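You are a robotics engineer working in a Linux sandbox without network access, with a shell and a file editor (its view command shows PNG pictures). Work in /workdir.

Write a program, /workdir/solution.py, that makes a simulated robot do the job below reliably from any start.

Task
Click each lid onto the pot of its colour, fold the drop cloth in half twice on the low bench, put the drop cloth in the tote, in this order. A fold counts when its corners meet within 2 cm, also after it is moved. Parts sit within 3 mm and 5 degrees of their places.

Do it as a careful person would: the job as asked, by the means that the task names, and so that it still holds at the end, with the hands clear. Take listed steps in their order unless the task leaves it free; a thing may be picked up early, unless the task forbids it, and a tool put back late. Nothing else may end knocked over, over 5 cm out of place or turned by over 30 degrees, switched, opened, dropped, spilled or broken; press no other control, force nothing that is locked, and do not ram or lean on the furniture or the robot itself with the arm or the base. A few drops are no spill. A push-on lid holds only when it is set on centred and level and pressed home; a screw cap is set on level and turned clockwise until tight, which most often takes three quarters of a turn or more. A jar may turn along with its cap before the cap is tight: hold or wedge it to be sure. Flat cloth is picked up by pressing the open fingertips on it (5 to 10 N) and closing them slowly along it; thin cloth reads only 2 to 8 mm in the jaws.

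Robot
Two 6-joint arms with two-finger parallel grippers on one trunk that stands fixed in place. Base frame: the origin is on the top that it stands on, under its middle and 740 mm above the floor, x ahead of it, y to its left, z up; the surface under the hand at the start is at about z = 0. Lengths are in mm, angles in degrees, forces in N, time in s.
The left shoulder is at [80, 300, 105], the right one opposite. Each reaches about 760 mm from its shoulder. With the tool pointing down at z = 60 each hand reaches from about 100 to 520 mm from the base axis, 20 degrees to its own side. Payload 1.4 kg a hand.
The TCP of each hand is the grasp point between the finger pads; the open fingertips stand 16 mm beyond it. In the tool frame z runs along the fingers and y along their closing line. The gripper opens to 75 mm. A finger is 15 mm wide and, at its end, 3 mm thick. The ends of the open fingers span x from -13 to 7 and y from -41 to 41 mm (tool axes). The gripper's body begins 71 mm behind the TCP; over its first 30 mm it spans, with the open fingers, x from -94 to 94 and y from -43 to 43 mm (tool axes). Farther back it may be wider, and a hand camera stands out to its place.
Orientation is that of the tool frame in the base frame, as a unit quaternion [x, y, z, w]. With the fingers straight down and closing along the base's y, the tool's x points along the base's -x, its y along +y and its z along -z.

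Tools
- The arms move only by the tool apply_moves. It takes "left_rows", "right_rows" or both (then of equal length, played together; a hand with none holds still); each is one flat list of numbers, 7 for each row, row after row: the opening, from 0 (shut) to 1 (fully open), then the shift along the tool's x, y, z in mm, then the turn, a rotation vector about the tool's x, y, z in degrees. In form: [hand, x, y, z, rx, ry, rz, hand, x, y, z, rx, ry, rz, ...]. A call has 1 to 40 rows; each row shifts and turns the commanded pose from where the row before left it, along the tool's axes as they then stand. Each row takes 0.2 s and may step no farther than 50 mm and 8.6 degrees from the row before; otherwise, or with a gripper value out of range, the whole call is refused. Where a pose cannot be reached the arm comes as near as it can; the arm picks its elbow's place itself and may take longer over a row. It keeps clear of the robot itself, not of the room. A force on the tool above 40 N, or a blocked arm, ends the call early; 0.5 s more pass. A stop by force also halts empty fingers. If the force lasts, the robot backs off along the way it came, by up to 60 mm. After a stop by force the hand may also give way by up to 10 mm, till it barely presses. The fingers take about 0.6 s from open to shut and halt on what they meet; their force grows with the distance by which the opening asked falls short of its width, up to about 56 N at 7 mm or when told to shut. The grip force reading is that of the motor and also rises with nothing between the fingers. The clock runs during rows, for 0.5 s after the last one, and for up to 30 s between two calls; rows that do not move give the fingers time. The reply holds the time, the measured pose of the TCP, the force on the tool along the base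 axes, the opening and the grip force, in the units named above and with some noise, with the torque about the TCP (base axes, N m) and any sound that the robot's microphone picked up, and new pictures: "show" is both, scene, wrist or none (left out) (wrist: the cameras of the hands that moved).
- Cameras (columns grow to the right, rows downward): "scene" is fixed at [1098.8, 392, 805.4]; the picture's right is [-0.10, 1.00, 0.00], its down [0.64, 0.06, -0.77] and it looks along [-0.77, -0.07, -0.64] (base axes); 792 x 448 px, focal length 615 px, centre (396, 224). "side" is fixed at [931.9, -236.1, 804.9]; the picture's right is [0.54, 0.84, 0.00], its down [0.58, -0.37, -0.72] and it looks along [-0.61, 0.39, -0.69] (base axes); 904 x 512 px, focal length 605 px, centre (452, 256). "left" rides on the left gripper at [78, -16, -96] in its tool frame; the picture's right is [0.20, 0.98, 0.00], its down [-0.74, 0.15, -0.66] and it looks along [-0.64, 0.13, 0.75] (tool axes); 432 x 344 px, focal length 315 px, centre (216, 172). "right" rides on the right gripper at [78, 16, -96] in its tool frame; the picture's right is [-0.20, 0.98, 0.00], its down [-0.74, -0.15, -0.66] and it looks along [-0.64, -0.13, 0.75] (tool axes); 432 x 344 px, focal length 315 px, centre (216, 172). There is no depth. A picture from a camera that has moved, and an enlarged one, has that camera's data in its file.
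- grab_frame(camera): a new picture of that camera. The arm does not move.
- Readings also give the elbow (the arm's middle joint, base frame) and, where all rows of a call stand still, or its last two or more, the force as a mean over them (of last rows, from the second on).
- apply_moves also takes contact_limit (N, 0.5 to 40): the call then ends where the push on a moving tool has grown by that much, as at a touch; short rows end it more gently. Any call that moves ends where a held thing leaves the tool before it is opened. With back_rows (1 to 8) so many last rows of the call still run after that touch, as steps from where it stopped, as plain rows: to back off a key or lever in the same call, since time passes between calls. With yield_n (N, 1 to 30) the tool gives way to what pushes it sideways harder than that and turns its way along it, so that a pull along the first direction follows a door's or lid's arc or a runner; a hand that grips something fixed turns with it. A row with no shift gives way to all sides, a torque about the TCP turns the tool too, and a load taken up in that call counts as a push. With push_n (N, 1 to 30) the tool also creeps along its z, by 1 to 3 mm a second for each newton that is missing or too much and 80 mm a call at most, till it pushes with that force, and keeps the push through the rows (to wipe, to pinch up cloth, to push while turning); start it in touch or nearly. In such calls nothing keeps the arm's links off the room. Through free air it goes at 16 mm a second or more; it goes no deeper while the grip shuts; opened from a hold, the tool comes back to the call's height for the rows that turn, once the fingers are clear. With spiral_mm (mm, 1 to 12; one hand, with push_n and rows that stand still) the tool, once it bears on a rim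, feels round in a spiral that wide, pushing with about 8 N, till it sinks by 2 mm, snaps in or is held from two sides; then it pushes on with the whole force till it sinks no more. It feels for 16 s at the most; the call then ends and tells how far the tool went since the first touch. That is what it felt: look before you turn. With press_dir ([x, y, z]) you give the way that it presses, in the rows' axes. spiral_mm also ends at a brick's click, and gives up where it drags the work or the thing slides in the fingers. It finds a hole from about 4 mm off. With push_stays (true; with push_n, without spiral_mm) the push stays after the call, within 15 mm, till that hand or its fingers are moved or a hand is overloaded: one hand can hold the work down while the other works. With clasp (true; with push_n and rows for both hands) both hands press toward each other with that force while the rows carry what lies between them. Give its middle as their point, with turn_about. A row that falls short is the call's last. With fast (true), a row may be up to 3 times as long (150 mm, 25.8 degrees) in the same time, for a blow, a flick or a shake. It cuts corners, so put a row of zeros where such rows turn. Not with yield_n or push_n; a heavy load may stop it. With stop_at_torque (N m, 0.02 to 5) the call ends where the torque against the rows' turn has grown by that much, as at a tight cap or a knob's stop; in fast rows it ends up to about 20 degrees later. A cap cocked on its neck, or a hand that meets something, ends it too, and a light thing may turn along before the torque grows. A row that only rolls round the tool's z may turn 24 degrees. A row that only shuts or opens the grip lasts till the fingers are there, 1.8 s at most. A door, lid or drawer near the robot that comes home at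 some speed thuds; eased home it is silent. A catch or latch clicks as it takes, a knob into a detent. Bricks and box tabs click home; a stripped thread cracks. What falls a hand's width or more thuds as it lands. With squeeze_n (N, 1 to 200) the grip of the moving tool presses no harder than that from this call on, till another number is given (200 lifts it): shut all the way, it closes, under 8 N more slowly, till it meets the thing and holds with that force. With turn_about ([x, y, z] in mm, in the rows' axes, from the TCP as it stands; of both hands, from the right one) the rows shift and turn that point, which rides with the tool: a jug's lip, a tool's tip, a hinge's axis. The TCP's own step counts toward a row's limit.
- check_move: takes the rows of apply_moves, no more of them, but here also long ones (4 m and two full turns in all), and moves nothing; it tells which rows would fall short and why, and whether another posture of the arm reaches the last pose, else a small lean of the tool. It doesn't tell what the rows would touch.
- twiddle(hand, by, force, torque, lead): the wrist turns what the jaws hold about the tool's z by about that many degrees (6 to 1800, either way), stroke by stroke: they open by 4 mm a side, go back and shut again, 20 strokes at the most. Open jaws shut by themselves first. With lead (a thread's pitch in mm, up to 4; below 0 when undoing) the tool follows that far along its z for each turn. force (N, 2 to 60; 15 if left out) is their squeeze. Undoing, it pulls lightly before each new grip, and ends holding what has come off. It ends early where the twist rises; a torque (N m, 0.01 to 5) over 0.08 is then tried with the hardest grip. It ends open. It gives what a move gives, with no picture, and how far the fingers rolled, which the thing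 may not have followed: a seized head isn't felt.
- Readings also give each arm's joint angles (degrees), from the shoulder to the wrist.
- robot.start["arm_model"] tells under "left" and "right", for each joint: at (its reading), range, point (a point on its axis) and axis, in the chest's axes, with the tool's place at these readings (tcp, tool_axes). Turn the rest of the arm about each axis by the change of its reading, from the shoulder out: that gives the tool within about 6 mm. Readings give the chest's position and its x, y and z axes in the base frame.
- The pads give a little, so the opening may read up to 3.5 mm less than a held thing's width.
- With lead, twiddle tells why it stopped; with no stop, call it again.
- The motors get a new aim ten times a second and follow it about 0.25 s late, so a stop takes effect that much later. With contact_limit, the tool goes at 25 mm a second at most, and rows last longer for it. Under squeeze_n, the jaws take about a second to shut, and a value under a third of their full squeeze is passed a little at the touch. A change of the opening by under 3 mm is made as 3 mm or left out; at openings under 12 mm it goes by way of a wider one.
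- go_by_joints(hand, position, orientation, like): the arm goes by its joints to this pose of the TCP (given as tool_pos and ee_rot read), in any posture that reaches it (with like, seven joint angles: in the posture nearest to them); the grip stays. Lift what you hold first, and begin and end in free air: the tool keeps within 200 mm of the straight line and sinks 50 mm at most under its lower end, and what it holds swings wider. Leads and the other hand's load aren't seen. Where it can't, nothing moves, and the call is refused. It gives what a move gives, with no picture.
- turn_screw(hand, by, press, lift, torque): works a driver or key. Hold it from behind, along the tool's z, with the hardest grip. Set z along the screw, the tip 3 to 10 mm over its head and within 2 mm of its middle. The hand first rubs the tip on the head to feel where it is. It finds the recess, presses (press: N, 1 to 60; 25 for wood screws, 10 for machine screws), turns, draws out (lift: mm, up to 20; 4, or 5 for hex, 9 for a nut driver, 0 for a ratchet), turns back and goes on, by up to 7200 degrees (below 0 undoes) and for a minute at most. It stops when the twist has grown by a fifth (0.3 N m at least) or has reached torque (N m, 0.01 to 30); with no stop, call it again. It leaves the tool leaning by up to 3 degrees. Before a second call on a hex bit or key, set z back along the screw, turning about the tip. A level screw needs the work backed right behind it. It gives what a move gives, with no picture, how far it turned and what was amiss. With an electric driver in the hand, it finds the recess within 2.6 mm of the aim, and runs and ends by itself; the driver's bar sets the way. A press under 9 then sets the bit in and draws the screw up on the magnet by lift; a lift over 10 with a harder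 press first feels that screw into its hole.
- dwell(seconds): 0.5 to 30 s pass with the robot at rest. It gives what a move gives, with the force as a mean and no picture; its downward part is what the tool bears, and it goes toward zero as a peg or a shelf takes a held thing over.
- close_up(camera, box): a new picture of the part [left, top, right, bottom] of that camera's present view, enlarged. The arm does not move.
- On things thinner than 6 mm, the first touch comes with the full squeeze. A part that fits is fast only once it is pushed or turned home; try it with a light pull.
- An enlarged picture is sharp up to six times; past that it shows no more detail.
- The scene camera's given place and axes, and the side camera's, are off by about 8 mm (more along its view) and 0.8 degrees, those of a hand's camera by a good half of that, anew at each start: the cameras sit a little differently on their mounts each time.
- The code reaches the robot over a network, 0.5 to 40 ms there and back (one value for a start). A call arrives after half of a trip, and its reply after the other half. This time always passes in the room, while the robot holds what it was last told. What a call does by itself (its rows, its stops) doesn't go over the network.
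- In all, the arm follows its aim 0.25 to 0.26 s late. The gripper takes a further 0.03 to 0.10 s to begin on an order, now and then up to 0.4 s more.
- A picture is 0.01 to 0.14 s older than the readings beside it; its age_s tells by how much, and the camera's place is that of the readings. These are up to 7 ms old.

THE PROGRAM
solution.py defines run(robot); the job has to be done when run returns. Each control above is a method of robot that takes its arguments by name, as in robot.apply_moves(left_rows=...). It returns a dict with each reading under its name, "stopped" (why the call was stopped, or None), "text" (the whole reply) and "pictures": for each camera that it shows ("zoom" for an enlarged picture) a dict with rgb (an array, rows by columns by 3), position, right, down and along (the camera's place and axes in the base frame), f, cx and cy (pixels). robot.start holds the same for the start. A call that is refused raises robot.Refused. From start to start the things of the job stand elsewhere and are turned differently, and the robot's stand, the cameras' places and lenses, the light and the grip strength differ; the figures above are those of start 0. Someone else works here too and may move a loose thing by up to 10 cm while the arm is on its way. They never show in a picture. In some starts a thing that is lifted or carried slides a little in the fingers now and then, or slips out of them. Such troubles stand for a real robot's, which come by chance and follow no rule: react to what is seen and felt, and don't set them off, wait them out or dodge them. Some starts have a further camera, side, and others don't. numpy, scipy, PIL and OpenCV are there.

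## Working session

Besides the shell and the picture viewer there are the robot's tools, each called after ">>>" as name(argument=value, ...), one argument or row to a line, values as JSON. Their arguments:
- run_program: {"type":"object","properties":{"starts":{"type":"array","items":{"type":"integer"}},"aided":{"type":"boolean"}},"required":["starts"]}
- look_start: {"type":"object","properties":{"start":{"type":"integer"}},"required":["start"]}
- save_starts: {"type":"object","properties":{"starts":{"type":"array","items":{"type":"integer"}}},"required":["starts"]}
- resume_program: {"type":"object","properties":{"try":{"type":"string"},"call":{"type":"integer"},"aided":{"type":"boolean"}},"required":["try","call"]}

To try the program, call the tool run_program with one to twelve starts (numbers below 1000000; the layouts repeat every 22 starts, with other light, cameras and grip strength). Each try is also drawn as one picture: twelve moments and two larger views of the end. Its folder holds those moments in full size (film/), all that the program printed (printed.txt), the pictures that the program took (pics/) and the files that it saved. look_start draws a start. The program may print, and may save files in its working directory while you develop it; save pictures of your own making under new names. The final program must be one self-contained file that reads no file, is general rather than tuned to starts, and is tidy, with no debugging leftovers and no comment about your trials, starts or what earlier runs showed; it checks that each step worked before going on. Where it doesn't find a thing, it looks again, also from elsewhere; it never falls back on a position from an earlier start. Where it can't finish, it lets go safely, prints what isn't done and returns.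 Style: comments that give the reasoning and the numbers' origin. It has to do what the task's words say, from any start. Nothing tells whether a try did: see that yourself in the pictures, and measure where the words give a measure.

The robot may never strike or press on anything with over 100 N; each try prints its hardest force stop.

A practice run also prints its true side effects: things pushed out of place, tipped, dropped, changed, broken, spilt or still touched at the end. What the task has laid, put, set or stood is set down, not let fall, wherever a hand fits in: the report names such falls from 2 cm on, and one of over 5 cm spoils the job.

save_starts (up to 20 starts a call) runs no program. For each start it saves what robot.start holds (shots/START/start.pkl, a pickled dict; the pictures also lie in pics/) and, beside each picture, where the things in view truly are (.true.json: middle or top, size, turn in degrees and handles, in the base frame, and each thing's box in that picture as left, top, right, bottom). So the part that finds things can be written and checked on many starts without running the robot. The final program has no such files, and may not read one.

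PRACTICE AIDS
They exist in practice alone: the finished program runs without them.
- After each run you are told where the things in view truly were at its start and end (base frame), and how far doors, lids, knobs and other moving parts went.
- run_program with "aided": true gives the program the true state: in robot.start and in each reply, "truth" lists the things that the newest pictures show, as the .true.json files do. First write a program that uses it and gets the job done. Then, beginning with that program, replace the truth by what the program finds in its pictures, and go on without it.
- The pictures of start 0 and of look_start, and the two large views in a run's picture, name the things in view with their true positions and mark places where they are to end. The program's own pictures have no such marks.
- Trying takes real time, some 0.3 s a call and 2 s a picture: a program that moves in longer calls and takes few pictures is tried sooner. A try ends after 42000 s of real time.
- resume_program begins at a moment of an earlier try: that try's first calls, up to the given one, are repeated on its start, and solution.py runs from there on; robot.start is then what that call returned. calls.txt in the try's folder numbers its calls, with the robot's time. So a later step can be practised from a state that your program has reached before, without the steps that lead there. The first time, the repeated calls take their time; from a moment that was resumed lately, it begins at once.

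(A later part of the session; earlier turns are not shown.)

```bash
cd /workdir; ls -la --time-style=full-iso runs/080_start*/ | grep -E "pkl|txt|png|runs"; for s in 16 8 4; do echo == $s; grep -E "TROUBLE|##|laid|landed|behind|strain|: fit |placed" runs/080_start$s/notes.txt | grep -v carry | sed -E "s/sides \[[^]]*\]//; s/, /,/g" | cut -c1-170 | head -75; done
```

```text
runs/080_start16/:
-rw-r--r--   1 agent agent     11145 1970-01-01 00:00:00.000000000 +0000 calls.txt
-rw-r--r--   1 agent agent   1576708 1970-01-01 00:00:00.000000000 +0000 film.png
-rw-r--r--   1 agent agent 146437510 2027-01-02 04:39:46.469684382 +0000 kept.pkl
-rw-r--r--   1 agent agent   4923342 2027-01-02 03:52:32.242566740 +0000 lids.pkl
-rw-r--r--   1 agent agent   4477524 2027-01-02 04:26:09.631240578 +0000 nipped.pkl
-rw-r--r--   1 agent agent     23791 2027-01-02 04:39:46.489684383 +0000 notes.txt
-rw-r--r--   1 agent agent   4477873 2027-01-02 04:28:34.919564106 +0000 once.pkl
-rw-r--r--   1 agent agent       156 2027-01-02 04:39:46.489684383 +0000 printed.txt
-rw-r--r--   1 agent agent   1645219 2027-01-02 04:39:46.453684381 +0000 replies.pkl
-rw-r--r--   1 agent agent   4477257 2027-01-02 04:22:48.138678429 +0000 short.pkl
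-rw-r--r--   1 agent agent   4923936 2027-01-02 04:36:05.090099033 +0000 twice.pkl
runs/080_start4/:
-rw-r--r--   1 agent agent     15557 1970-01-01 00:00:00.000000000 +0000 calls.txt
-rw-r--r--   1 agent agent   1605063 1970-01-01 00:00:00.000000000 +0000 film.png
-rw-r--r--   1 agent agent 183636911 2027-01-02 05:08:01.465448770 +0000 kept.pkl
-rw-r--r--   1 agent agent   4476988 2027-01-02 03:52:21.674963741 +0000 lids.pkl
-rw-r--r--   1 agent agent     39424 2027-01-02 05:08:16.285756499 +0000 notes.txt
-rw-r--r--   1 agent agent       133 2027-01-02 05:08:18.377696157 +0000 printed.txt
-rw-r--r--   1 agent agent   2359027 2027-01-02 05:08:18.377696157 +0000 replies.pkl
-rw-r--r--   1 agent agent   4476917 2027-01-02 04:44:42.176910112 +0000 short.pkl
runs/080_start8/:
-rw-r--r--   1 agent agent     12136 1970-01-01 00:00:00.000000000 +0000 calls.txt
-rw-r--r--   1 agent agent   1423298 1970-01-01 00:00:00.000000000 +0000 film.png
-rw-r--r--   1 agent agent 170377257 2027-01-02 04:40:46.076320780 +0000 kept.pkl
-rw-r--r--   1 agent agent   4923355 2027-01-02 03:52:16.293564166 +0000 lids.pkl
-rw-r--r--   1 agent agent   4477664 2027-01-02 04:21:30.652374206 +0000 nipped.pkl
-rw-r--r--   1 agent agent     25806 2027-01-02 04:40:46.076320780 +0000 notes.txt
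-rw-r--r--   1 agent agent   4477874 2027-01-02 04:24:00.133644467 +0000 once.pkl
-rw-r--r--   1 agent agent       198 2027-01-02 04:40:46.076320780 +0000 printed.txt
-rw-r--r--   1 agent agent   1732549 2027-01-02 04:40:46.069686896 +0000 replies.pkl
-rw-r--r--   1 agent agent   4477343 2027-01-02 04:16:54.562135772 +0000 short.pkl
== 16
76: ## end t=136 [[317,274,1],[364,186,1],[309,28,14],[488,85,1]]  [('l',2,12,1.8,'N')]
96: ## tail 450 t=172 [[204,18,9],[278,141,1],[360,246,356],[265,168,63]]  [('l',2,15,1.6,'N'),('r',0,7,1.6,'N')]
109: ## span 595 t=196 [[376,-67,553],[363,143,359],[376,474,534],[274,301,280]]  [('l',2,15,1.6,'N'),('r',0,6,1.6,'N')]
112: ## hang t=200 [[195,38,312],[261,279,152],[294,585,390],[300,449,73]]  [('l',2,12,1.6,'N'),('r',0,6,1.6,'N')]
116: ## flaps t=205 [[421,3,123],[422,245,1],[588,543,123],[358,428,1]]  [('l',2,16,1.6,'N'),('r',0,7,1.6,'N')]
136: TROUBLE no corner of the cloth lies flat
138: ## trouble t=232 [[424,2,122],[415,235,1],[580,522,31],[357,421,1]]  [('r',0,7,1.6,'N')]
160: ## tail 450 t=274 [[439,-83,353],[422,-137,20],[185,107,14],[407,108,2]]  [('l',2,14,1.6,'N'),('r',0,6,1.6,'N')]
172: ## span 589 t=298 [[369,-63,555],[308,90,259],[368,457,542],[335,302,254]]  [('l',2,17,1.6,'N'),('r',0,6,1.6,'N')]
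175: ## hang t=302 [[195,58,308],[225,290,57],[283,614,399],[299,479,88]]  [('l',2,17,1.6,'N'),('r',0,6,1.6,'N')]
179: ## flaps t=308 [[420,22,124],[280,278,5],[591,558,121],[370,448,4]]  [('l',2,21,1.6,'N'),('r',0,7,1.6,'N')]
193: landed [-63.1  18.4   1. ] True
203: ## span 325 t=352 [[384,1,542],[363,282,540],[434,324,68],[502,100,90]]  [('l',1,13,1.6,'F'),('r',0,4,1.6,'N')]
206: ## hang t=356 [[205,-58,543],[305,241,543],[331,242,66],[296,-14,86]]  [('l',1,12,1.6,'F'),('r',0,7,1.6,'N')]
210: ## flaps t=363 [[569,-170,108],[586,134,73],[360,253,2],[337,-36,1]]  [('l',1,16,1.6,'F'),('r',0,6,1.6,'N')]
223: landed [-66.7  31.4   1. ] True
237: ## span 588 t=408 [[372,-43,541],[333,149,302],[382,484,562],[242,346,310]]  [('l',2,3,1.6,'F'),('r',0,9,1.6,'N')]
240: ## hang t=413 [[282,-256,456],[309,-161,161],[288,272,261],[312,11,53]]  [('l',2,2,1.6,'F'),('r',0,8,1.6,'N')]
244: ## flaps t=418 [[578,-250,118],[432,-121,38],[521,271,67],[340,31,1]]  [('l',2,4,1.6,'F'),('r',0,7,1.6,'N')]
258: landed [-54.5   7.8   1. ] True
268: ## span 320 t=461 [[451,11,72],[429,353,101],[374,285,547],[388,4,536]]  [('l',2,4,1.6,'F'),('r',3,4,1.8,'F')]
271: ## hang t=464 [[229,96,36],[251,443,54],[296,370,503],[161,129,502]]  [('l',2,3,1.6,'F'),('r',3,3,1.8,'F')]
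276: ## half t=471 [[235,72,7],[402,381,1],[600,201,240],[458,-44,226]]  [('l',2,6,1.6,'F'),('r',3,3,1.8,'F')]
276: fit 10.65 5 [233.2  97.5   0. ] [ 7.9 13.7  0. ] -30.00
280: strain 0.50 planned 0.50
285: ## put t=484 [[234,71,8],[405,381,1],[536,304,21],[352,17,6]]  []
306: ## nipped t=512 [[247,89,15],[405,362,16],[514,310,17],[334,19,5]]  [('l',1,20,1.8,'F'),('r',0,13,1.8,'F')]
310: ## hang t=520 [[149,127,494],[290,391,508],[326,417,28],[210,102,34]]  [('l',1,21,1.6,'F'),('r',0,14,1.8,'F')]
315: ## half t=526 [[450,-35,242],[604,223,257],[357,345,2],[234,26,1]]  [('l',1,22,1.6,'F'),('r',0,14,1.8,'F')]
315: fit 14.15 2 [219.8  37.5   0. ] [4.9 2.4 0. ] -23.00
319: strain 3.55 planned 5.44
323: placed left [-0.7 -0.4  0.9] yaw off -11.27 inset [24.  -2.7  0. ] lower Corner([355.3 345.8] in -64 angle 96 straight 0.93 hems [3. 3.])
326: placed right [1.1 3.7 0.5] yaw off -5.45 inset [24.  -0.4  0. ] lower Corner([224.4  26.9] in 21 angle 96 straight 0.64 hems [3. 3.])
328: ## placed t=544 [[251,47,21],[377,325,26],[354,344,1],[231,25,1]]  [('l',1,22,1.6,'F'),('r',0,15,1.8,'F')]
332: ## folded t=547 [[233,23,21],[347,343,14],[352,347,1],[226,23,1]]  []
347: behind 312.0714 of 2077
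350: placed left [ 0.1  0.4 -1.9] yaw off -0.06 inset [24.   0.4  0. ] lower Corner([218.4  16.7] in 19 angle 90 straight 0.00 hems [0. 0.])
352: ## placed t=576 [[245,20,22],[330,332,11],[337,337,1],[242,30,3]]  [('l',3,5,2.1,'r')]
369: behind 0.12368094 of 1581
387: ## side 251 t=623 [[252,27,58],[332,323,11],[338,328,1],[253,31,28]]  [('l',3,23,2.8,'r'),('r',3,203,1.6,'r')]
390: ## dragged t=627 [[243,3,218],[275,182,12],[281,188,1],[246,-1,189]]  [('l',3,24,2.8,'r'),('r',3,183,1.4,'r')]
396: ## creep t=634 [[258,133,99],[275,178,12],[280,184,1],[267,136,70]]  [('l',3,26,2.8,'r'),('r',3,186,1.4,'r')]
401: ## creep t=638 [[263,170,75],[275,178,12],[280,184,1],[271,171,45]]  [('l',3,27,2.8,'r'),('r',2,185,1.4,'r')]
406: ## creep t=642 [[239,154,60],[262,172,5],[269,178,1],[244,154,29]]  [('l',3,27,2.8,'r'),('r',2,174,1.4,'r')]
409: placed left [ 1.4 -0.9  0.2] yaw off 72.00 level -1.61
412: placed right [-0.4  0.1  1.4] yaw off 89.31 level 12.55
414: ## placed t=651 [[250,144,44],[266,163,4],[273,171,1],[251,142,11]]  [('l',3,29,2.8,'r'),('r',2,181,1.4,'r')]
421: ## folded t=656 [[240,185,1],[270,167,4],[277,173,1],[253,138,34]]  []
438: behind 0.0 of 396
440: ## scooped t=682 [[248,189,1],[276,170,1],[287,176,1],[257,143,34]]  [('l',2,186,3.0,'r')]
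443: ## stow 1 t=684 [[234,179,1],[266,167,1],[275,176,1],[254,137,34]]  [('l',2,197,3.0,'r')]
446: ## stow 2 t=688 [[299,242,1],[325,265,1],[321,277,1],[346,243,34]]  [('l',2,200,2.8,'r')]
449: ## stow 3 t=690 [[306,296,1],[330,321,1],[326,332,1],[351,301,33]]  [('l',2,199,2.8,'r')]
452: ## stow 4 t=692 [[312,378,1],[329,397,7],[325,408,9],[367,367,36]]  [('l',2,192,2.8,'r')]
455: ## stow 5 t=694 [[410,388,1],[345,460,66],[341,471,63],[417,421,7]]  [('l',2,202,2.8,'r')]
458: ## stow 6 t=696 [[430,435,51],[357,518,24],[359,529,14],[429,462,52]]  [('l',2,198,2.8,'r')]
463: ## drawn t=699 [[349,522,13],[360,550,10],[363,563,5],[417,514,49]]  [('l',2,174,2.8,'r')]
468: ## drawn t=702 [[361,544,45],[361,582,10],[364,595,5],[429,500,26]]  [('l',2,155,2.8,'r')]
475: ## stowed t=710 [[369,533,55],[361,582,10],[364,595,5],[428,499,24]]  []
== 8
81: ## end t=133 [[333,-51,1],[374,-166,1],[352,-240,15],[461,-175,1]]  [('r',2,16,1.8,'N')]
100: ## tail 422 t=168 [[298,-15,17],[269,-189,1],[358,-253,359],[466,-210,48]]  [('l',0,23,2.5,'r'),('r',2,16,1.6,'N')]
113: ## span 556 t=192 [[359,76,516],[276,-115,314],[381,-447,537],[283,-286,309]]  [('l',0,28,2.5,'r'),('r',2,15,1.6,'N')]
116: ## hang t=196 [[218,94,303],[284,-130,70],[312,-435,386],[296,-306,90]]  [('l',0,22,2.5,'r'),('r',2,15,1.6,'N')]
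120: ## flaps t=201 [[445,120,134],[334,-116,2],[605,-345,62],[392,-281,1]]  [('l',0,23,2.5,'r'),('r',2,14,1.6,'N')]
134: landed [-41.6  -1.5   1. ] True
143: ## span 310 t=243 [[355,5,525],[374,-275,539],[472,-212,75],[490,-75,173]]  [('l',0,28,2.5,'r'),('r',1,13,1.6,'F')]
146: ## hang t=248 [[316,224,515],[235,-62,540],[296,-16,66],[347,118,148]]  [('l',0,28,2.5,'r'),('r',1,7,1.6,'F')]
150: ## flaps t=255 [[624,115,121],[598,-181,73],[315,-8,1],[467,71,6]]  [('l',0,20,2.5,'r'),('r',1,13,1.6,'F')]
163: landed [-48.2  67.7   1. ] True
181: ## span 548 t=310 [[365,25,516],[425,-132,344],[386,-485,533],[286,-292,310]]  [('l',0,27,2.5,'r'),('r',2,11,1.8,'F')]
184: ## hang t=315 [[177,142,419],[303,27,214],[353,-336,267],[273,-73,93]]  [('l',0,24,2.5,'r'),('r',2,11,1.8,'F')]
188: ## flaps t=320 [[502,242,125],[400,73,60],[574,-261,81],[348,-71,1]]  [('l',0,22,2.5,'r'),('r',2,9,1.8,'F')]
202: landed [-27.    6.9   1. ] True
212: ## span 322 t=360 [[451,6,65],[493,-328,111],[374,-283,539],[380,0,529]]  [('l',3,7,1.6,'F'),('r',2,11,1.8,'F')]
215: ## hang t=363 [[161,-101,23],[307,-416,51],[262,-359,500],[181,-100,489]]  [('l',3,8,1.6,'F'),('r',2,13,1.8,'F')]
220: ## half t=370 [[250,-73,2],[404,-391,1],[592,-254,244],[498,8,226]]  [('l',3,2,1.6,'F'),('r',2,9,1.8,'F')]
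220: fit 13.24 11 [ 251.4 -101.     0. ] [ 6.  12.7  0. ] 25.82
220: laid [-16.7  16.7] [49.9 48.2] sags [0. 0.]
224: ## hang t=378 [[163,-73,22],[327,-376,45],[267,-340,495],[168,-77,489]]  [('l',3,9,1.6,'F'),('r',2,14,1.8,'F')]
229: ## half t=385 [[241,-17,2],[377,-341,1],[580,-227,235],[492,34,239]]  [('l',3,3,1.6,'F'),('r',2,10,1.8,'F')]
229: fit 17.28 2 [243.8 -49.2   0. ] [5. 2. 0.] 23.00
236: strain 0.50 planned 0.50
241: ## put t=401 [[241,-15,2],[376,-342,1],[499,-276,44],[369,23,11]]  []
261: ## nipped t=427 [[256,-31,13],[365,-324,9],[472,-283,41],[352,25,9]]  [('l',0,15,1.6,'F'),('r',1,9,1.5,'F')]
265: ## hang t=434 [[169,-94,493],[270,-381,502],[306,-411,27],[231,-77,33]]  [('l',0,13,1.6,'F'),('r',1,11,1.3,'F')]
270: ## half t=440 [[487,11,237],[598,-269,239],[347,-374,7],[241,-44,1]]  [('l',0,14,1.6,'F'),('r',1,7,1.3,'F')]
270: fit 12.30 10 [234.4 -62.6   0. ] [ 6.9 10.9  0. ] 19.20
274: strain 11.82 planned 14.39
277: placed left [ 0.8 -0.8  0.6] yaw off -3.20 inset [24.   0.4  0. ] lower Corner([228.1 -49.2] in -22 angle 92 straight 0.86 hems [3. 3.])
279: placed right [ 0.6 -0.8  0.6] yaw off 0.12 inset [24.   4.1  0. ] lower Corner([ 346.5 -383.2] in 65 angle 88 straight 0.93 hems [3. 3.])
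281: ## placed t=456 [[254,-65,22],[353,-358,18],[346,-377,1],[234,-44,1]]  [('l',0,15,1.6,'F'),('r',1,9,1.3,'F')]
285: ## folded t=459 [[234,-53,12],[340,-370,11],[343,-376,3],[233,-44,1]]  []
300: behind 26.346987 of 1691
331: TROUBLE a corner of the cloth is not to be had
333: ## trouble t=529 [[260,-64,44],[330,-361,10],[336,-369,3],[259,-66,27]]  [('r',3,4,2.5,'r')]
359: ## end t=567 [[211,-69,15],[335,-355,23],[343,-356,6],[217,-69,1]]  [('r',2,5,2.2,'N')]
386: ## tail 327 t=622 [[284,-96,4],[358,-253,198],[368,-254,181],[290,-96,1]]  [('l',0,135,2.9,'r'),('r',2,3,2.2,'N')]
395: ## span 385 t=643 [[397,-32,344],[362,-304,532],[381,-305,527],[447,-46,357]]  [('l',0,199,2.7,'r'),('r',2,3,2.2,'N')]
398: ## hang t=648 [[256,3,61],[317,-231,309],[328,-226,294],[276,-2,56]]  [('l',0,218,2.7,'r'),('r',2,3,2.1,'N')]
402: ## flaps t=652 [[351,29,18],[578,-179,66],[587,-178,49],[363,18,1]]  [('l',0,193,2.7,'r'),('r',2,2,2.2,'N')]
422: TROUBLE no corner of the cloth lies flat
424: ## trouble t=680 [[351,30,18],[597,-197,4],[619,-194,1],[364,19,1]]  [('l',0,194,2.7,'r')]
431: TROUBLE the arms find no room for the cloth
433: ## trouble t=688 [[352,-54,15],[628,-241,3],[652,-232,1],[366,-62,1]]  []
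435: TROUBLE the arms find no room for the cloth
437: ## trouble t=688 [[352,-54,15],[628,-241,3],[652,-232,1],[366,-62,1]]  []
439: TROUBLE the arms find no room for the cloth
441: ## trouble t=688 [[352,-54,15],[628,-241,3],[652,-232,1],[366,-62,1]]  []
443: TROUBLE the arms find no room for the cloth
445: ## trouble t=688 [[352,-54,15],[628,-241,3],[652,-232,1],[366,-62,1]]  []
447: TROUBLE the arms find no room for the cloth
449: ## trouble t=688 [[352,-54,15],[628,-241,3],[652,-232,1],[366,-62,1]]  []
451: TROUBLE the arms find no room for the cloth
453: ## trouble t=688 [[352,-54,15],[628,-241,3],[652,-232,1],[366,-62,1]]  []
455: TROUBLE the arms find no room for the cloth
457: ## trouble t=688 [[352,-54,15],[628,-241,3],[652,-232,1],[366,-62,1]]  []
459: TROUBLE the arms find no room for the cloth
461: ## trouble t=688 [[352,-54,15],[628,-241,3],[652,-232,1],[366,-62,1]]  []
463: TROUBLE the arms find no room for the cloth
465: ## trouble t=688 [[352,-54,15],[628,-241,3],[652,-232,1],[366,-62,1]]  []
467: TROUBLE the arms find no room for the cloth
469: ## trouble t=688 [[352,-54,15],[628,-241,3],[652,-232,1],[366,-62,1]]  []
471: TROUBLE the arms find no room for the cloth
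473: ## trouble t=688 [[352,-54,15],[628,-241,3],[652,-232,1],[366,-62,1]]  []
475: TROUBLE the arms find no room for the cloth
477: ## trouble t=688 [[352,-54,15],[628,-241,3],[652,-232,1],[366,-62,1]]  []
479: TROUBLE the arms find no room for the cloth
481: ## trouble t=688 [[352,-54,15],[628,-241,3],[652,-232,1],[366,-62,1]]  []
483: TROUBLE the arms find no room for the cloth
485: ## trouble t=688 [[352,-54,15],[628,-241,3],[652,-232,1],[366,-62,1]]  []
487: TROUBLE the arms find no room for the cloth
489: ## trouble t=688 [[352,-54,15],[628,-241,3],[652,-232,1],[366,-62,1]]  []
491: TROUBLE the arms find no room for the cloth
493: ## trouble t=688 [[352,-54,15],[628,-241,3],[652,-232,1],[366,-62,1]]  []
== 4
78: ## end t=130 [[374,269,1],[448,180,1],[407,44,2],[525,179,1]]  [('l',2,2,1.7,'N')]
98: ## tail 450 t=168 [[224,-5,9],[215,105,10],[347,268,351],[287,202,15]]  [('l',2,5,1.4,'N'),('r',0,3,1.7,'N')]
111: ## span 596 t=193 [[379,-68,549],[217,112,327],[380,482,538],[235,305,312]]  [('l',2,6,1.4,'N'),('r',0,10,1.4,'N')]
114: ## hang t=198 [[195,37,312],[228,258,43],[293,592,385],[302,434,80]]  [('l',2,3,1.4,'N'),('r',0,5,1.4,'N')]
118: ## flaps t=203 [[418,1,123],[290,237,1],[585,542,106],[356,417,6]]  [('l',2,5,1.4,'N'),('r',0,5,1.4,'N')]
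145: landed [-10. 189.   1.] False
156: ## span 467 t=263 [[378,-44,546],[392,69,241],[487,396,228],[353,379,542]]  [('l',3,19,1.7,'N'),('r',0,10,1.4,'N')]
159: ## hang t=268 [[211,250,389],[318,354,147],[239,704,205],[274,650,540]]  [('l',3,16,1.7,'N'),('r',0,3,1.4,'N')]
163: ## flaps t=275 [[433,213,195],[407,405,12],[449,691,6],[573,604,117]]  [('l',3,15,1.7,'N'),('r',0,5,1.4,'N')]
180: TROUBLE no corner of the cloth lies flat
182: ## trouble t=298 [[436,212,194],[405,401,13],[442,687,8],[550,607,78]]  [('r',0,5,1.4,'N')]
201: ## tail 450 t=334 [[536,1,359],[596,-68,35],[333,111,2],[323,134,6]]  [('l',3,17,5.8,'r'),('r',0,8,1.4,'N')]
209: ## span 465 t=352 [[374,-70,537],[285,164,315],[378,382,563],[404,395,422]]  [('l',2,34,5.4,'r'),('r',0,10,1.4,'N')]
212: ## hang t=357 [[195,79,286],[243,333,51],[281,518,355],[250,519,208]]  [('l',2,33,5.1,'r'),('r',0,5,1.4,'N')]
216: ## flaps t=362 [[417,38,97],[315,306,1],[574,459,54],[470,458,4]]  [('l',2,34,5.1,'r'),('r',0,5,1.4,'N')]
241: landed [110.6 197.3   1. ] False
253: ## span 482 t=419 [[379,-47,537],[416,77,238],[503,400,244],[355,389,544]]  [('l',3,22,1.7,'N'),('r',0,9,1.4,'N')]
256: ## hang t=424 [[213,253,389],[308,359,152],[258,768,227],[274,663,537]]  [('l',3,18,1.7,'N'),('r',0,2,1.4,'N')]
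260: ## flaps t=431 [[436,214,201],[459,392,9],[501,673,5],[574,618,130]]  [('l',3,18,1.7,'N'),('r',0,5,1.4,'N')]
277: TROUBLE no corner of the cloth lies flat
279: ## trouble t=453 [[438,213,199],[459,392,9],[506,666,5],[542,624,64]]  [('r',0,5,1.4,'N')]
300: ## tail 450 t=489 [[535,1,363],[595,34,23],[197,195,1],[472,128,1]]  [('l',2,9,2.4,'r'),('r',0,9,1.4,'N')]
313: ## span 590 t=513 [[380,-65,535],[213,152,351],[390,478,511],[310,365,336]]  [('l',2,13,2.4,'r'),('r',0,9,1.4,'N')]
316: ## hang t=518 [[200,46,318],[262,306,95],[283,575,372],[290,482,172]]  [('l',2,14,2.4,'r'),('r',0,6,1.4,'N')]
320: ## flaps t=523 [[424,13,128],[362,280,1],[573,527,92],[475,439,1]]  [('l',2,13,2.4,'r'),('r',0,6,1.4,'N')]
345: landed [106.1 214.9   1. ] False
357: ## span 472 t=580 [[378,-42,539],[335,-1,231],[481,442,269],[349,384,556]]  [('l',3,25,1.7,'N'),('r',0,9,1.4,'N')]
360: ## hang t=585 [[214,255,384],[232,340,102],[188,788,239],[272,654,531]]  [('l',3,23,1.7,'N'),('r',0,2,1.4,'N')]
364: ## flaps t=592 [[435,216,203],[324,339,1],[523,708,5],[574,603,122]]  [('l',3,22,1.7,'N'),('r',0,5,1.4,'N')]
377: landed [-18.4  -8.2   1. ] True
388: ## span 338 t=637 [[371,-8,545],[364,290,546],[320,326,93],[387,-12,145]]  [('l',1,7,1.7,'F'),('r',0,8,1.4,'N')]
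391: ## hang t=641 [[206,119,538],[310,408,542],[291,406,90],[277,128,170]]  [('l',1,6,1.7,'F'),('r',0,6,1.4,'N')]
395: ## flaps t=648 [[562,4,113],[583,306,61],[403,367,2],[443,72,1]]  [('l',1,5,1.7,'F'),('r',0,4,1.4,'N')]
408: landed [ -4.6 -18.5   1. ] True
425: ## span 590 t=699 [[379,-30,537],[427,205,371],[389,508,562],[227,333,336]]  [('l',2,5,1.7,'F'),('r',0,9,1.4,'N')]
428: ## hang t=704 [[236,-160,457],[302,38,252],[333,363,263],[266,116,85]]  [('l',2,3,1.4,'F'),('r',0,8,1.4,'N')]
432: ## flaps t=709 [[574,-213,108],[551,-28,1],[561,322,75],[366,100,1]]  [('l',2,6,1.4,'F'),('r',0,4,1.4,'N')]
445: landed [-27.2  -6.6   1. ] True
458: ## span 325 t=751 [[258,12,72],[247,360,122],[257,278,568],[269,6,554]]  [('l',2,13,1.4,'F'),('r',3,5,1.7,'F')]
461: ## hang t=756 [[224,128,21],[279,460,61],[300,408,498],[178,156,501]]  [('l',2,6,1.4,'F'),('r',3,8,1.7,'F')]
466: ## half t=762 [[242,126,5],[420,431,1],[614,255,240],[495,10,227]]  [('l',2,4,1.4,'F'),('r',3,2,1.7,'F')]
466: fit 20.96 3 [250.1 150.    0. ] [1.2 4.9 0. ] -29.67
466: laid [-23.4   3.4] [50.6 49.5] sags [0. 0.]
470: ## hang t=770 [[159,111,24],[268,439,45],[283,377,497],[165,132,504]]  [('l',2,7,1.4,'F'),('r',3,8,1.7,'F')]
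475: ## half t=777 [[235,62,5],[391,378,1],[599,227,239],[483,-19,240]]  [('l',2,4,1.4,'F'),('r',3,2,1.7,'F')]
475: fit 21.36 1 [242.6  90.1   0. ] [0. 0. 0.] -25.00
485: laid [-5. -5.] [-6.9 -6.9] sags [-10.5   1.5]
489: ## hang t=798 [[158,121,23],[284,440,42],[288,384,497],[167,140,503]]  [('l',2,7,1.4,'F'),('r',3,8,1.7,'F')]
494: ## half t=805 [[237,60,5],[390,378,1],[604,234,244],[485,-13,242]]  [('l',2,4,1.4,'F'),('r',3,2,1.7,'F')]
494: fit 19.94 5 [240.1  87.9   0. ] [3.3 4.  0. ] -25.80
504: laid [-6.3 -1.7] [-10. -10.] sags [-12.8  -0.7]
508: ## hang t=826 [[140,123,34],[306,424,35],[293,398,499],[171,152,513]]  [('l',2,6,1.4,'F'),('r',3,8,1.7,'F')]
513: ## half t=833 [[229,77,6],[392,389,1],[611,245,243],[492,-4,253]]  [('l',2,4,1.4,'F'),('r',3,3,1.7,'F')]
513: fit 17.40 3 [235.3  95.4   0. ] [2.1 2.9 0. ] -26.33
523: laid [-13.8  -6.2] [-5.2 -5.3] sags [-15.6  -1.5]
527: ## hang t=854 [[162,144,27],[328,447,50],[295,403,510],[178,163,508]]  [('l',2,7,1.4,'F'),('r',3,8,1.7,'F')]
532: ## half t=861 [[247,44,6],[377,372,1],[613,254,246],[496,7,251]]  [('l',2,4,1.4,'F'),('r',3,2,1.7,'F')]
532: fit 14.76 3 [248.6  77.    0. ] [4.  1.7 0. ] -22.33
542: laid [ 6.  -9.3] [-16.3 -16.7] sags [-21.9  -4.2]
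546: ## hang t=883 [[162,125,39],[296,442,42],[300,413,506],[180,164,518]]  [('l',2,7,1.4,'F'),('r',3,8,1.7,'F')]
551: ## half t=890 [[240,92,5],[406,404,1],[613,260,252],[496,11,234]]  [('l',2,5,1.4,'F'),('r',3,3,1.7,'F')]
551: fit 18.95 3 [245.9 120.    0. ] [2.1 3.  0. ] -28.33
561: laid [-14.6   4.6] [21.6 21. ] sags [-19.2  -8.4]
565: ## hang t=911 [[152,130,42],[294,440,51],[293,400,513],[176,156,522]]  [('l',2,7,1.4,'F'),('r',3,8,1.7,'F')]
570: ## half t=918 [[239,65,6],[395,382,1],[611,251,247],[494,4,247]]  [('l',2,4,1.4,'F'),('r',3,2,1.7,'F')]
570: fit 15.60 3 [242.7  95.5   0. ] [4.2 3.7 0. ] -26.33
580: laid [-7.2  0.5] [-2.  -2.1] sags [-25.7  -6.4]
590: ## span 329 t=955 [[372,-45,70],[317,301,74],[379,285,528],[373,2,549]]  [('l',2,5,1.4,'N'),('r',3,5,1.7,'F')]
593: ## hang t=959 [[211,157,48],[312,489,86],[296,429,545],[191,152,527]]  [('l',2,8,1.4,'N'),('r',3,8,1.7,'F')]
597: ## flaps t=966 [[228,99,7],[329,437,1],[593,322,56],[557,10,55]]  [('l',2,6,1.4,'N'),('r',3,3,1.7,'F')]
612: landed [-64.3 -21.3   1. ] True
630: ## span 593 t=1020 [[368,-33,544],[305,157,275],[395,514,528],[302,334,288]]  [('l',2,7,1.4,'N'),('r',0,15,1.7,'F')]
633: ## hang t=1025 [[186,88,316],[235,325,71],[294,630,393],[319,476,99]]  [('l',2,6,1.4,'N'),('r',0,12,1.7,'F')]
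637: ## flaps t=1030 [[421,46,128],[312,300,1],[596,572,118],[374,454,1]]  [('l',2,8,1.4,'N'),('r',0,10,1.7,'F')]
654: TROUBLE no corner of the cloth lies flat
```

```bash
cd /workdir; for r in 07 06; do for d in runs/${r}*; do f=$d/notes.txt; [ -f $f ] || continue; t=$(tail -1 $d/calls.txt | cut -c1-60); b=$(stat -c %W $f); e=$(stat -c %Y $f); echo "$d  $(date -d @$b +%H:%M:%S) dur $((e-b))  | $t"; done; done | sort | tail -50; uptime; nproc; ps aux --sort=-%cpu | head -5; df -h /workdir | tail -1
```

```text
runs/060_start4  20:14:47 dur 215  | 639 995.6 s grab_frame
runs/061_start4  21:33:48 dur 1250  | 693 1109.0 s apply_moves
runs/062_start4  22:17:58 dur 127  | 723 1135.0 s grab_frame
runs/063_start4  22:32:19 dur 163  | 758 1173.8 s grab_frame
runs/064_start4  22:38:16 dur 162  | 759 1173.0 s grab_frame
runs/065_start4  22:59:07 dur 212  | 700 1127.4 s apply_moves
runs/066_start4  23:05:47 dur 230  | 759 1182.2 s grab_frame
runs/067_start4  23:11:43 dur 211  | 759 1174.2 s apply_moves
runs/068_start4  23:16:38 dur 285  | 762 1175.3 s grab_frame
runs/069_start4  23:28:10 dur 168  | 754 1170.4 s grab_frame
runs/070_start4  23:33:45 dur 189  | 765 1186.3 s grab_frame
runs/071_start4  00:20:26 dur 528  | 811 1245.0 s apply_moves
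runs/072_start4  00:30:46 dur 258  | 775 1187.5 s close_up
runs/073_start4  00:39:08 dur 297  | 774 1191.5 s close_up
runs/074_start4  00:46:04 dur 221  | 767 1244.1 s apply_moves
runs/075_start4  00:53:33 dur 317  | 770 1194.9 s grab_frame
runs/076_start4  01:01:04 dur 242  | 753 1175.8 s grab_frame
runs/077_start4  01:06:17 dur 230  | 753 1177.8 s grab_frame
runs/078_start4  01:11:16 dur 212  | 753 1173.6 s grab_frame
runs/079_start0  01:22:03 dur 740  | 492 332.1 s close_up
runs/079_start16  01:22:06 dur 6333  | 1000 1701.5 s apply_moves
runs/079_start17  01:22:07 dur 7023  | 935 1719.8 s apply_moves
runs/079_start2  01:22:05 dur 7410  | 1055 1876.3 s grab_frame
runs/079_start20  01:22:05 dur 7040  | 986 1760.9 s apply_moves
runs/079_start8  01:22:05 dur 8036  | 1008 1772.8 s apply_moves
 05:11:58 up 1 day,  4:33,  0 users,  load average: 0.01, 0.02, 0.00
2
USER       PID %CPU %MEM    VSZ   RSS TTY      STAT START   TIME COMMAND
root         1  0.3  0.3  67436 15812 ?        S<Ll Jan01   6:50 /process_api --firecracker-init --addr 0.0.0.0:2024 --max-ws-buffer-size 32768 --block-local-connections --log-vsock-port 5002 --control-vsock-port 5001 --listen-vsock-port 2024 --tcp-readiness-only --auth-required
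root     17598  0.3  0.0      0     0 ?        I    01:46   0:39 [kdamond.0]
root        51  0.2  0.0      0     0 ?        S    Jan01   4:27 [kswapd0]
/dev/vda        252G   16G   66G  19% /
```

```bash
cd /workdir/dev; cat kept.py; python3 ks.py 080_start16 "(placed|folded|side|dragged|creep|scooped|stowed).* F" 6 290
```

```text
import sys,glob,pickle,numpy as np,cv2
sys.path.insert(0,'/workdir/dev')
import lib
from cam import sheet
np.set_printoptions(precision=1,suppress=True,linewidth=170)
def shots(pat):
    out=[]
    for f in sorted(glob.glob('/workdir/runs/'+pat+'*/kept.pkl')):
        h=open(f,'rb')
        while True:
            try: d=pickle.load(h)
            except EOFError: break
            s=lib.Shot.__new__(lib.Shot);s.__dict__.update(d);s.size=np.array(s.rgb.shape[1::-1])
            s.hidden=np.unpackbits(d['hidden'])[:s.size.prod()].reshape(s.rgb.shape[:2]);s.name=f.split('/')[-2].replace('_start','/')+':%d'%s.call
            out.append(s)
    return out
def label(im,t): cv2.putText(im,t,(3,12),0,.42,(255,0,255),1);return im
24
```

View /workdir/view/a.png

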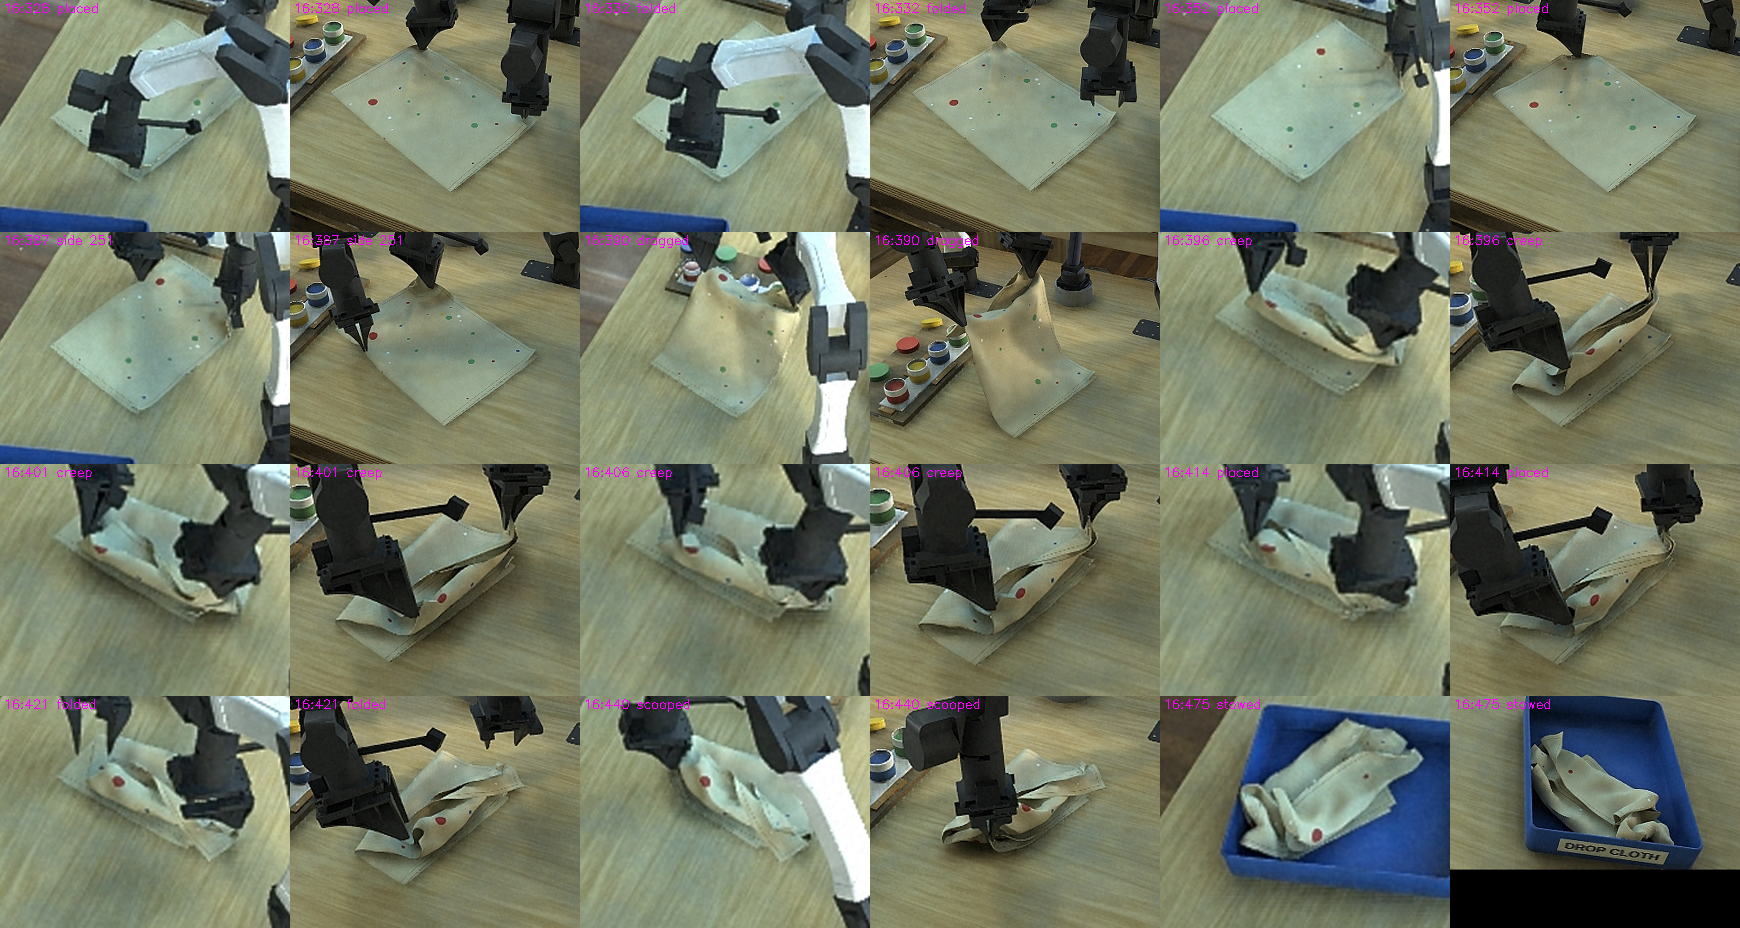

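```bash
cd /workdir; awk -F: '$1>=332 && $1<=390' runs/080_start16/notes.txt | cut -c1-220; echo; awk -F: '$1>=285 && $1<=333' runs/080_start8/notes.txt | cut -c1-220; cd dev;  python3 ks.py "080_start[18]" "(16:3[3-8].|8:(29|30|31|32).) .*H" 6 290
```

```text
332: ## folded t=547 [[233, 23, 21], [347, 343, 14], [352, 347, 1], [226, 23, 1]] sides [339  14 347  21] []
333: top 3.11 2.92 -6.00
333: gap left top at [347.5 354.4   1. ] lower [355.3 345.8   1. ]
334: top 1.56 1.56 -6.00
334: gap right top at [219.   29.2   1. ] lower [224.4  26.9   1. ]
334: carry {'left': array([362.9, 328.3, 110. ]), 'right': array([240.5,  23. , 110. ])} gap 122.30 clear [76, 84]
339: stack 0.64 Corner([218.4  16.7] in 19 angle 90 straight 0.00 hems [0. 0.]) expected [224.4  26.9   1. ]
339: pinch left Corner([218.4  16.7] in 19 angle 90 straight 0.00 hems [0. 0.]) yaw -67.31 lean 10.00
343: pressed [-1.2  0.5  3.1] [-0.5, 2.8, 8.6] level 4.19
345: shut [3.3 1.5 3.8] 2.30 55.70
345: carry {'left': array([261.1,  31.5,  34.8])} gap 178.29 clear [45]
347: behind 312.0714 of 2077
347: carry {'left': array([241. ,  24.8,  10. ])} gap 180.11 clear [51]
350: placed left [ 0.1  0.4 -1.9] yaw off -0.06 inset [24.   0.4  0. ] lower Corner([218.4  16.7] in 19 angle 90 straight 0.00 hems [0. 0.])
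352: ## placed t=576 [[245, 20, 22], [330, 332, 11], [337, 337, 1], [242, 30, 3]] sides [323  13 321  21] [('l', 3, 5, 2.1, 'r')]
353: carry {'left': array([240.6,  25.3,  45. ])} gap 179.97 clear [44]
357: stack 0.54 Corner([212.   40.9] in 9 angle 90 straight 0.00 hems [0. 0.]) expected [218.4  16.7   1. ]
360: stack 0.60 Corner([209.1  42.5] in 13 angle 90 straight 0.00 hems [0. 0.]) expected [212.   40.9   1. ]
360: pinch left Corner([209.1  42.5] in 13 angle 90 straight 0.00 hems [0. 0.]) yaw -81.12 lean 10.00
365: pressed [-0.9 -1.7  3.2] [-1.1, 1.9, 12.2] level 4.13
367: shut [ 3.6 -1.1  3.5] 2.80 56.20
367: carry {'left': array([253.2,  50.5,  34.5])} gap 192.57 clear [45]
369: behind 0.12368094 of 1581
373: stack 0.30 Corner([441.9 -40.4] in 127 angle 90 straight 0.00 hems [0. 0.]) expected [442.8 -62.6   1. ]
376: stack 0.46 Corner([456.4  10.4] in 120 angle 90 straight 0.00 hems [0. 0.]) expected [442.8 -62.6   1. ]
379: stack 0.46 Corner([457.8   5.2] in 117 angle 90 straight 0.00 hems [0. 0.]) expected [456.4  10.4   1. ]
379: pinch right Corner([457.8   5.2] in 117 angle 90 straight 0.00 hems [0. 0.]) yaw 44.86 lean 25.00
383: pressed [-1.  -0.4  1.9] [-3.4, -1.2, 7.3] level 4.51
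385: shut [1.6 1.4 3.5] 1.60 55.60
387: ## side 251 t=623 [[252, 27, 58], [332, 323, 11], [338, 328, 1], [253, 31, 28]] sides [310  12 310  30] [('l', 3, 23, 2.8, 'r'), ('r', 3, 203, 1.6, 'r')]
387: turn (array([430.6, -21.1, 184.7]), array([227.4,   9.4, 184.7]), 0.25) gap 26.80 [array([24., 24., 30.]), array([24., 24., 24.])]
390: ## dragged t=627 [[243, 3, 218], [275, 182, 12], [281, 188, 1], [246, -1, 189]] sides [274  13 268  29] [('l', 3, 24, 2.8, 'r'), ('r', 3, 183, 1.4, 'r')]
390: turn (array([441. ,  48.1, 115. ]), array([237.8,  78.6, 115. ]), 0.55) gap 24.23 [array([24.]), array([36.])]

285: ## folded t=459 [[234, -53, 12], [340, -370, 11], [343, -376, 3], [233, -44, 1]] sides [334  10 349  14] []
286: gap left top at None lower [228.1 -49.2   1. ]
287: top 5.97 5.97 0.00
287: gap right top at [ 338.5 -382.2    1. ] lower [ 346.5 -383.2    1. ]
287: carry {'left': array([244.8, -57.5, 110. ]), 'right': array([ 351.2, -361. ,  110. ])} gap 105.33 clear [84, 39]
292: stack 0.99 Corner([224.9 -41.2] in -25 angle 90 straight 0.00 hems [0. 0.]) expected [228.1 -49.2   1. ]
292: pinch right Corner([224.9 -41.2] in -25 angle 90 straight 0.00 hems [0. 0.]) yaw 64.51 lean 10.00
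296: pressed [-0.7 -0.7  1.5] [-1.3, -1.6, 8.1] level -4.48
298: shut [ 1.7 -1.5  2.1] 2.50 55.00
298: carry {'right': array([264.1, -60.5,  33.1])} gap 197.44 clear [44]
300: behind 26.346987 of 1691
304: stack 0.30 Corner([450.3  15.1] in -129 angle 90 straight 0.00 hems [0. 0.]) expected [450.6  29.6   1. ]
307: stack 0.34 Corner([474.3 -66.5] in -132 angle 90 straight 0.00 hems [0. 0.]) expected [450.6  29.6   1. ]
310: stack 0.30 Corner([454.4   4.8] in -128 angle 90 straight 0.00 hems [0. 0.]) expected [450.6  29.6   1. ]
313: stack 0.36 Corner([469.5 -50.3] in -134 angle 90 straight 0.00 hems [0. 0.]) expected [450.6  29.6   1. ]
316: stack 0.29 Corner([455.3   3.7] in -128 angle 90 straight 0.00 hems [0. 0.]) expected [450.6  29.6   1. ]
319: stack 0.35 Corner([471.3 -58.3] in -134 angle 90 straight 0.00 hems [0. 0.]) expected [450.6  29.6   1. ]
322: stack 0.29 Corner([447.1  22.1] in -127 angle 90 straight 0.00 hems [0. 0.]) expected [450.6  29.6   1. ]
325: stack 0.37 Corner([452.3   5.1] in -135 angle 90 straight 0.00 hems [0. 0.]) expected [450.6  29.6   1. ]
328: stack 0.30 Corner([454.5   2.6] in -127 angle 90 straight 0.00 hems [0. 0.]) expected [450.6  29.6   1. ]
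331: stack 0.38 Corner([474.1 -61.9] in -134 angle 90 straight 0.00 hems [0. 0.]) expected [450.6  29.6   1. ]
331: TROUBLE a corner of the cloth is not to be had
333: ## trouble t=529 [[260, -64, 44], [330, -361, 10], [336, -369, 3], [259, -66, 27]] sides [307  12 313  17] [('r', 3, 4, 2.5, 'r')]
21
```

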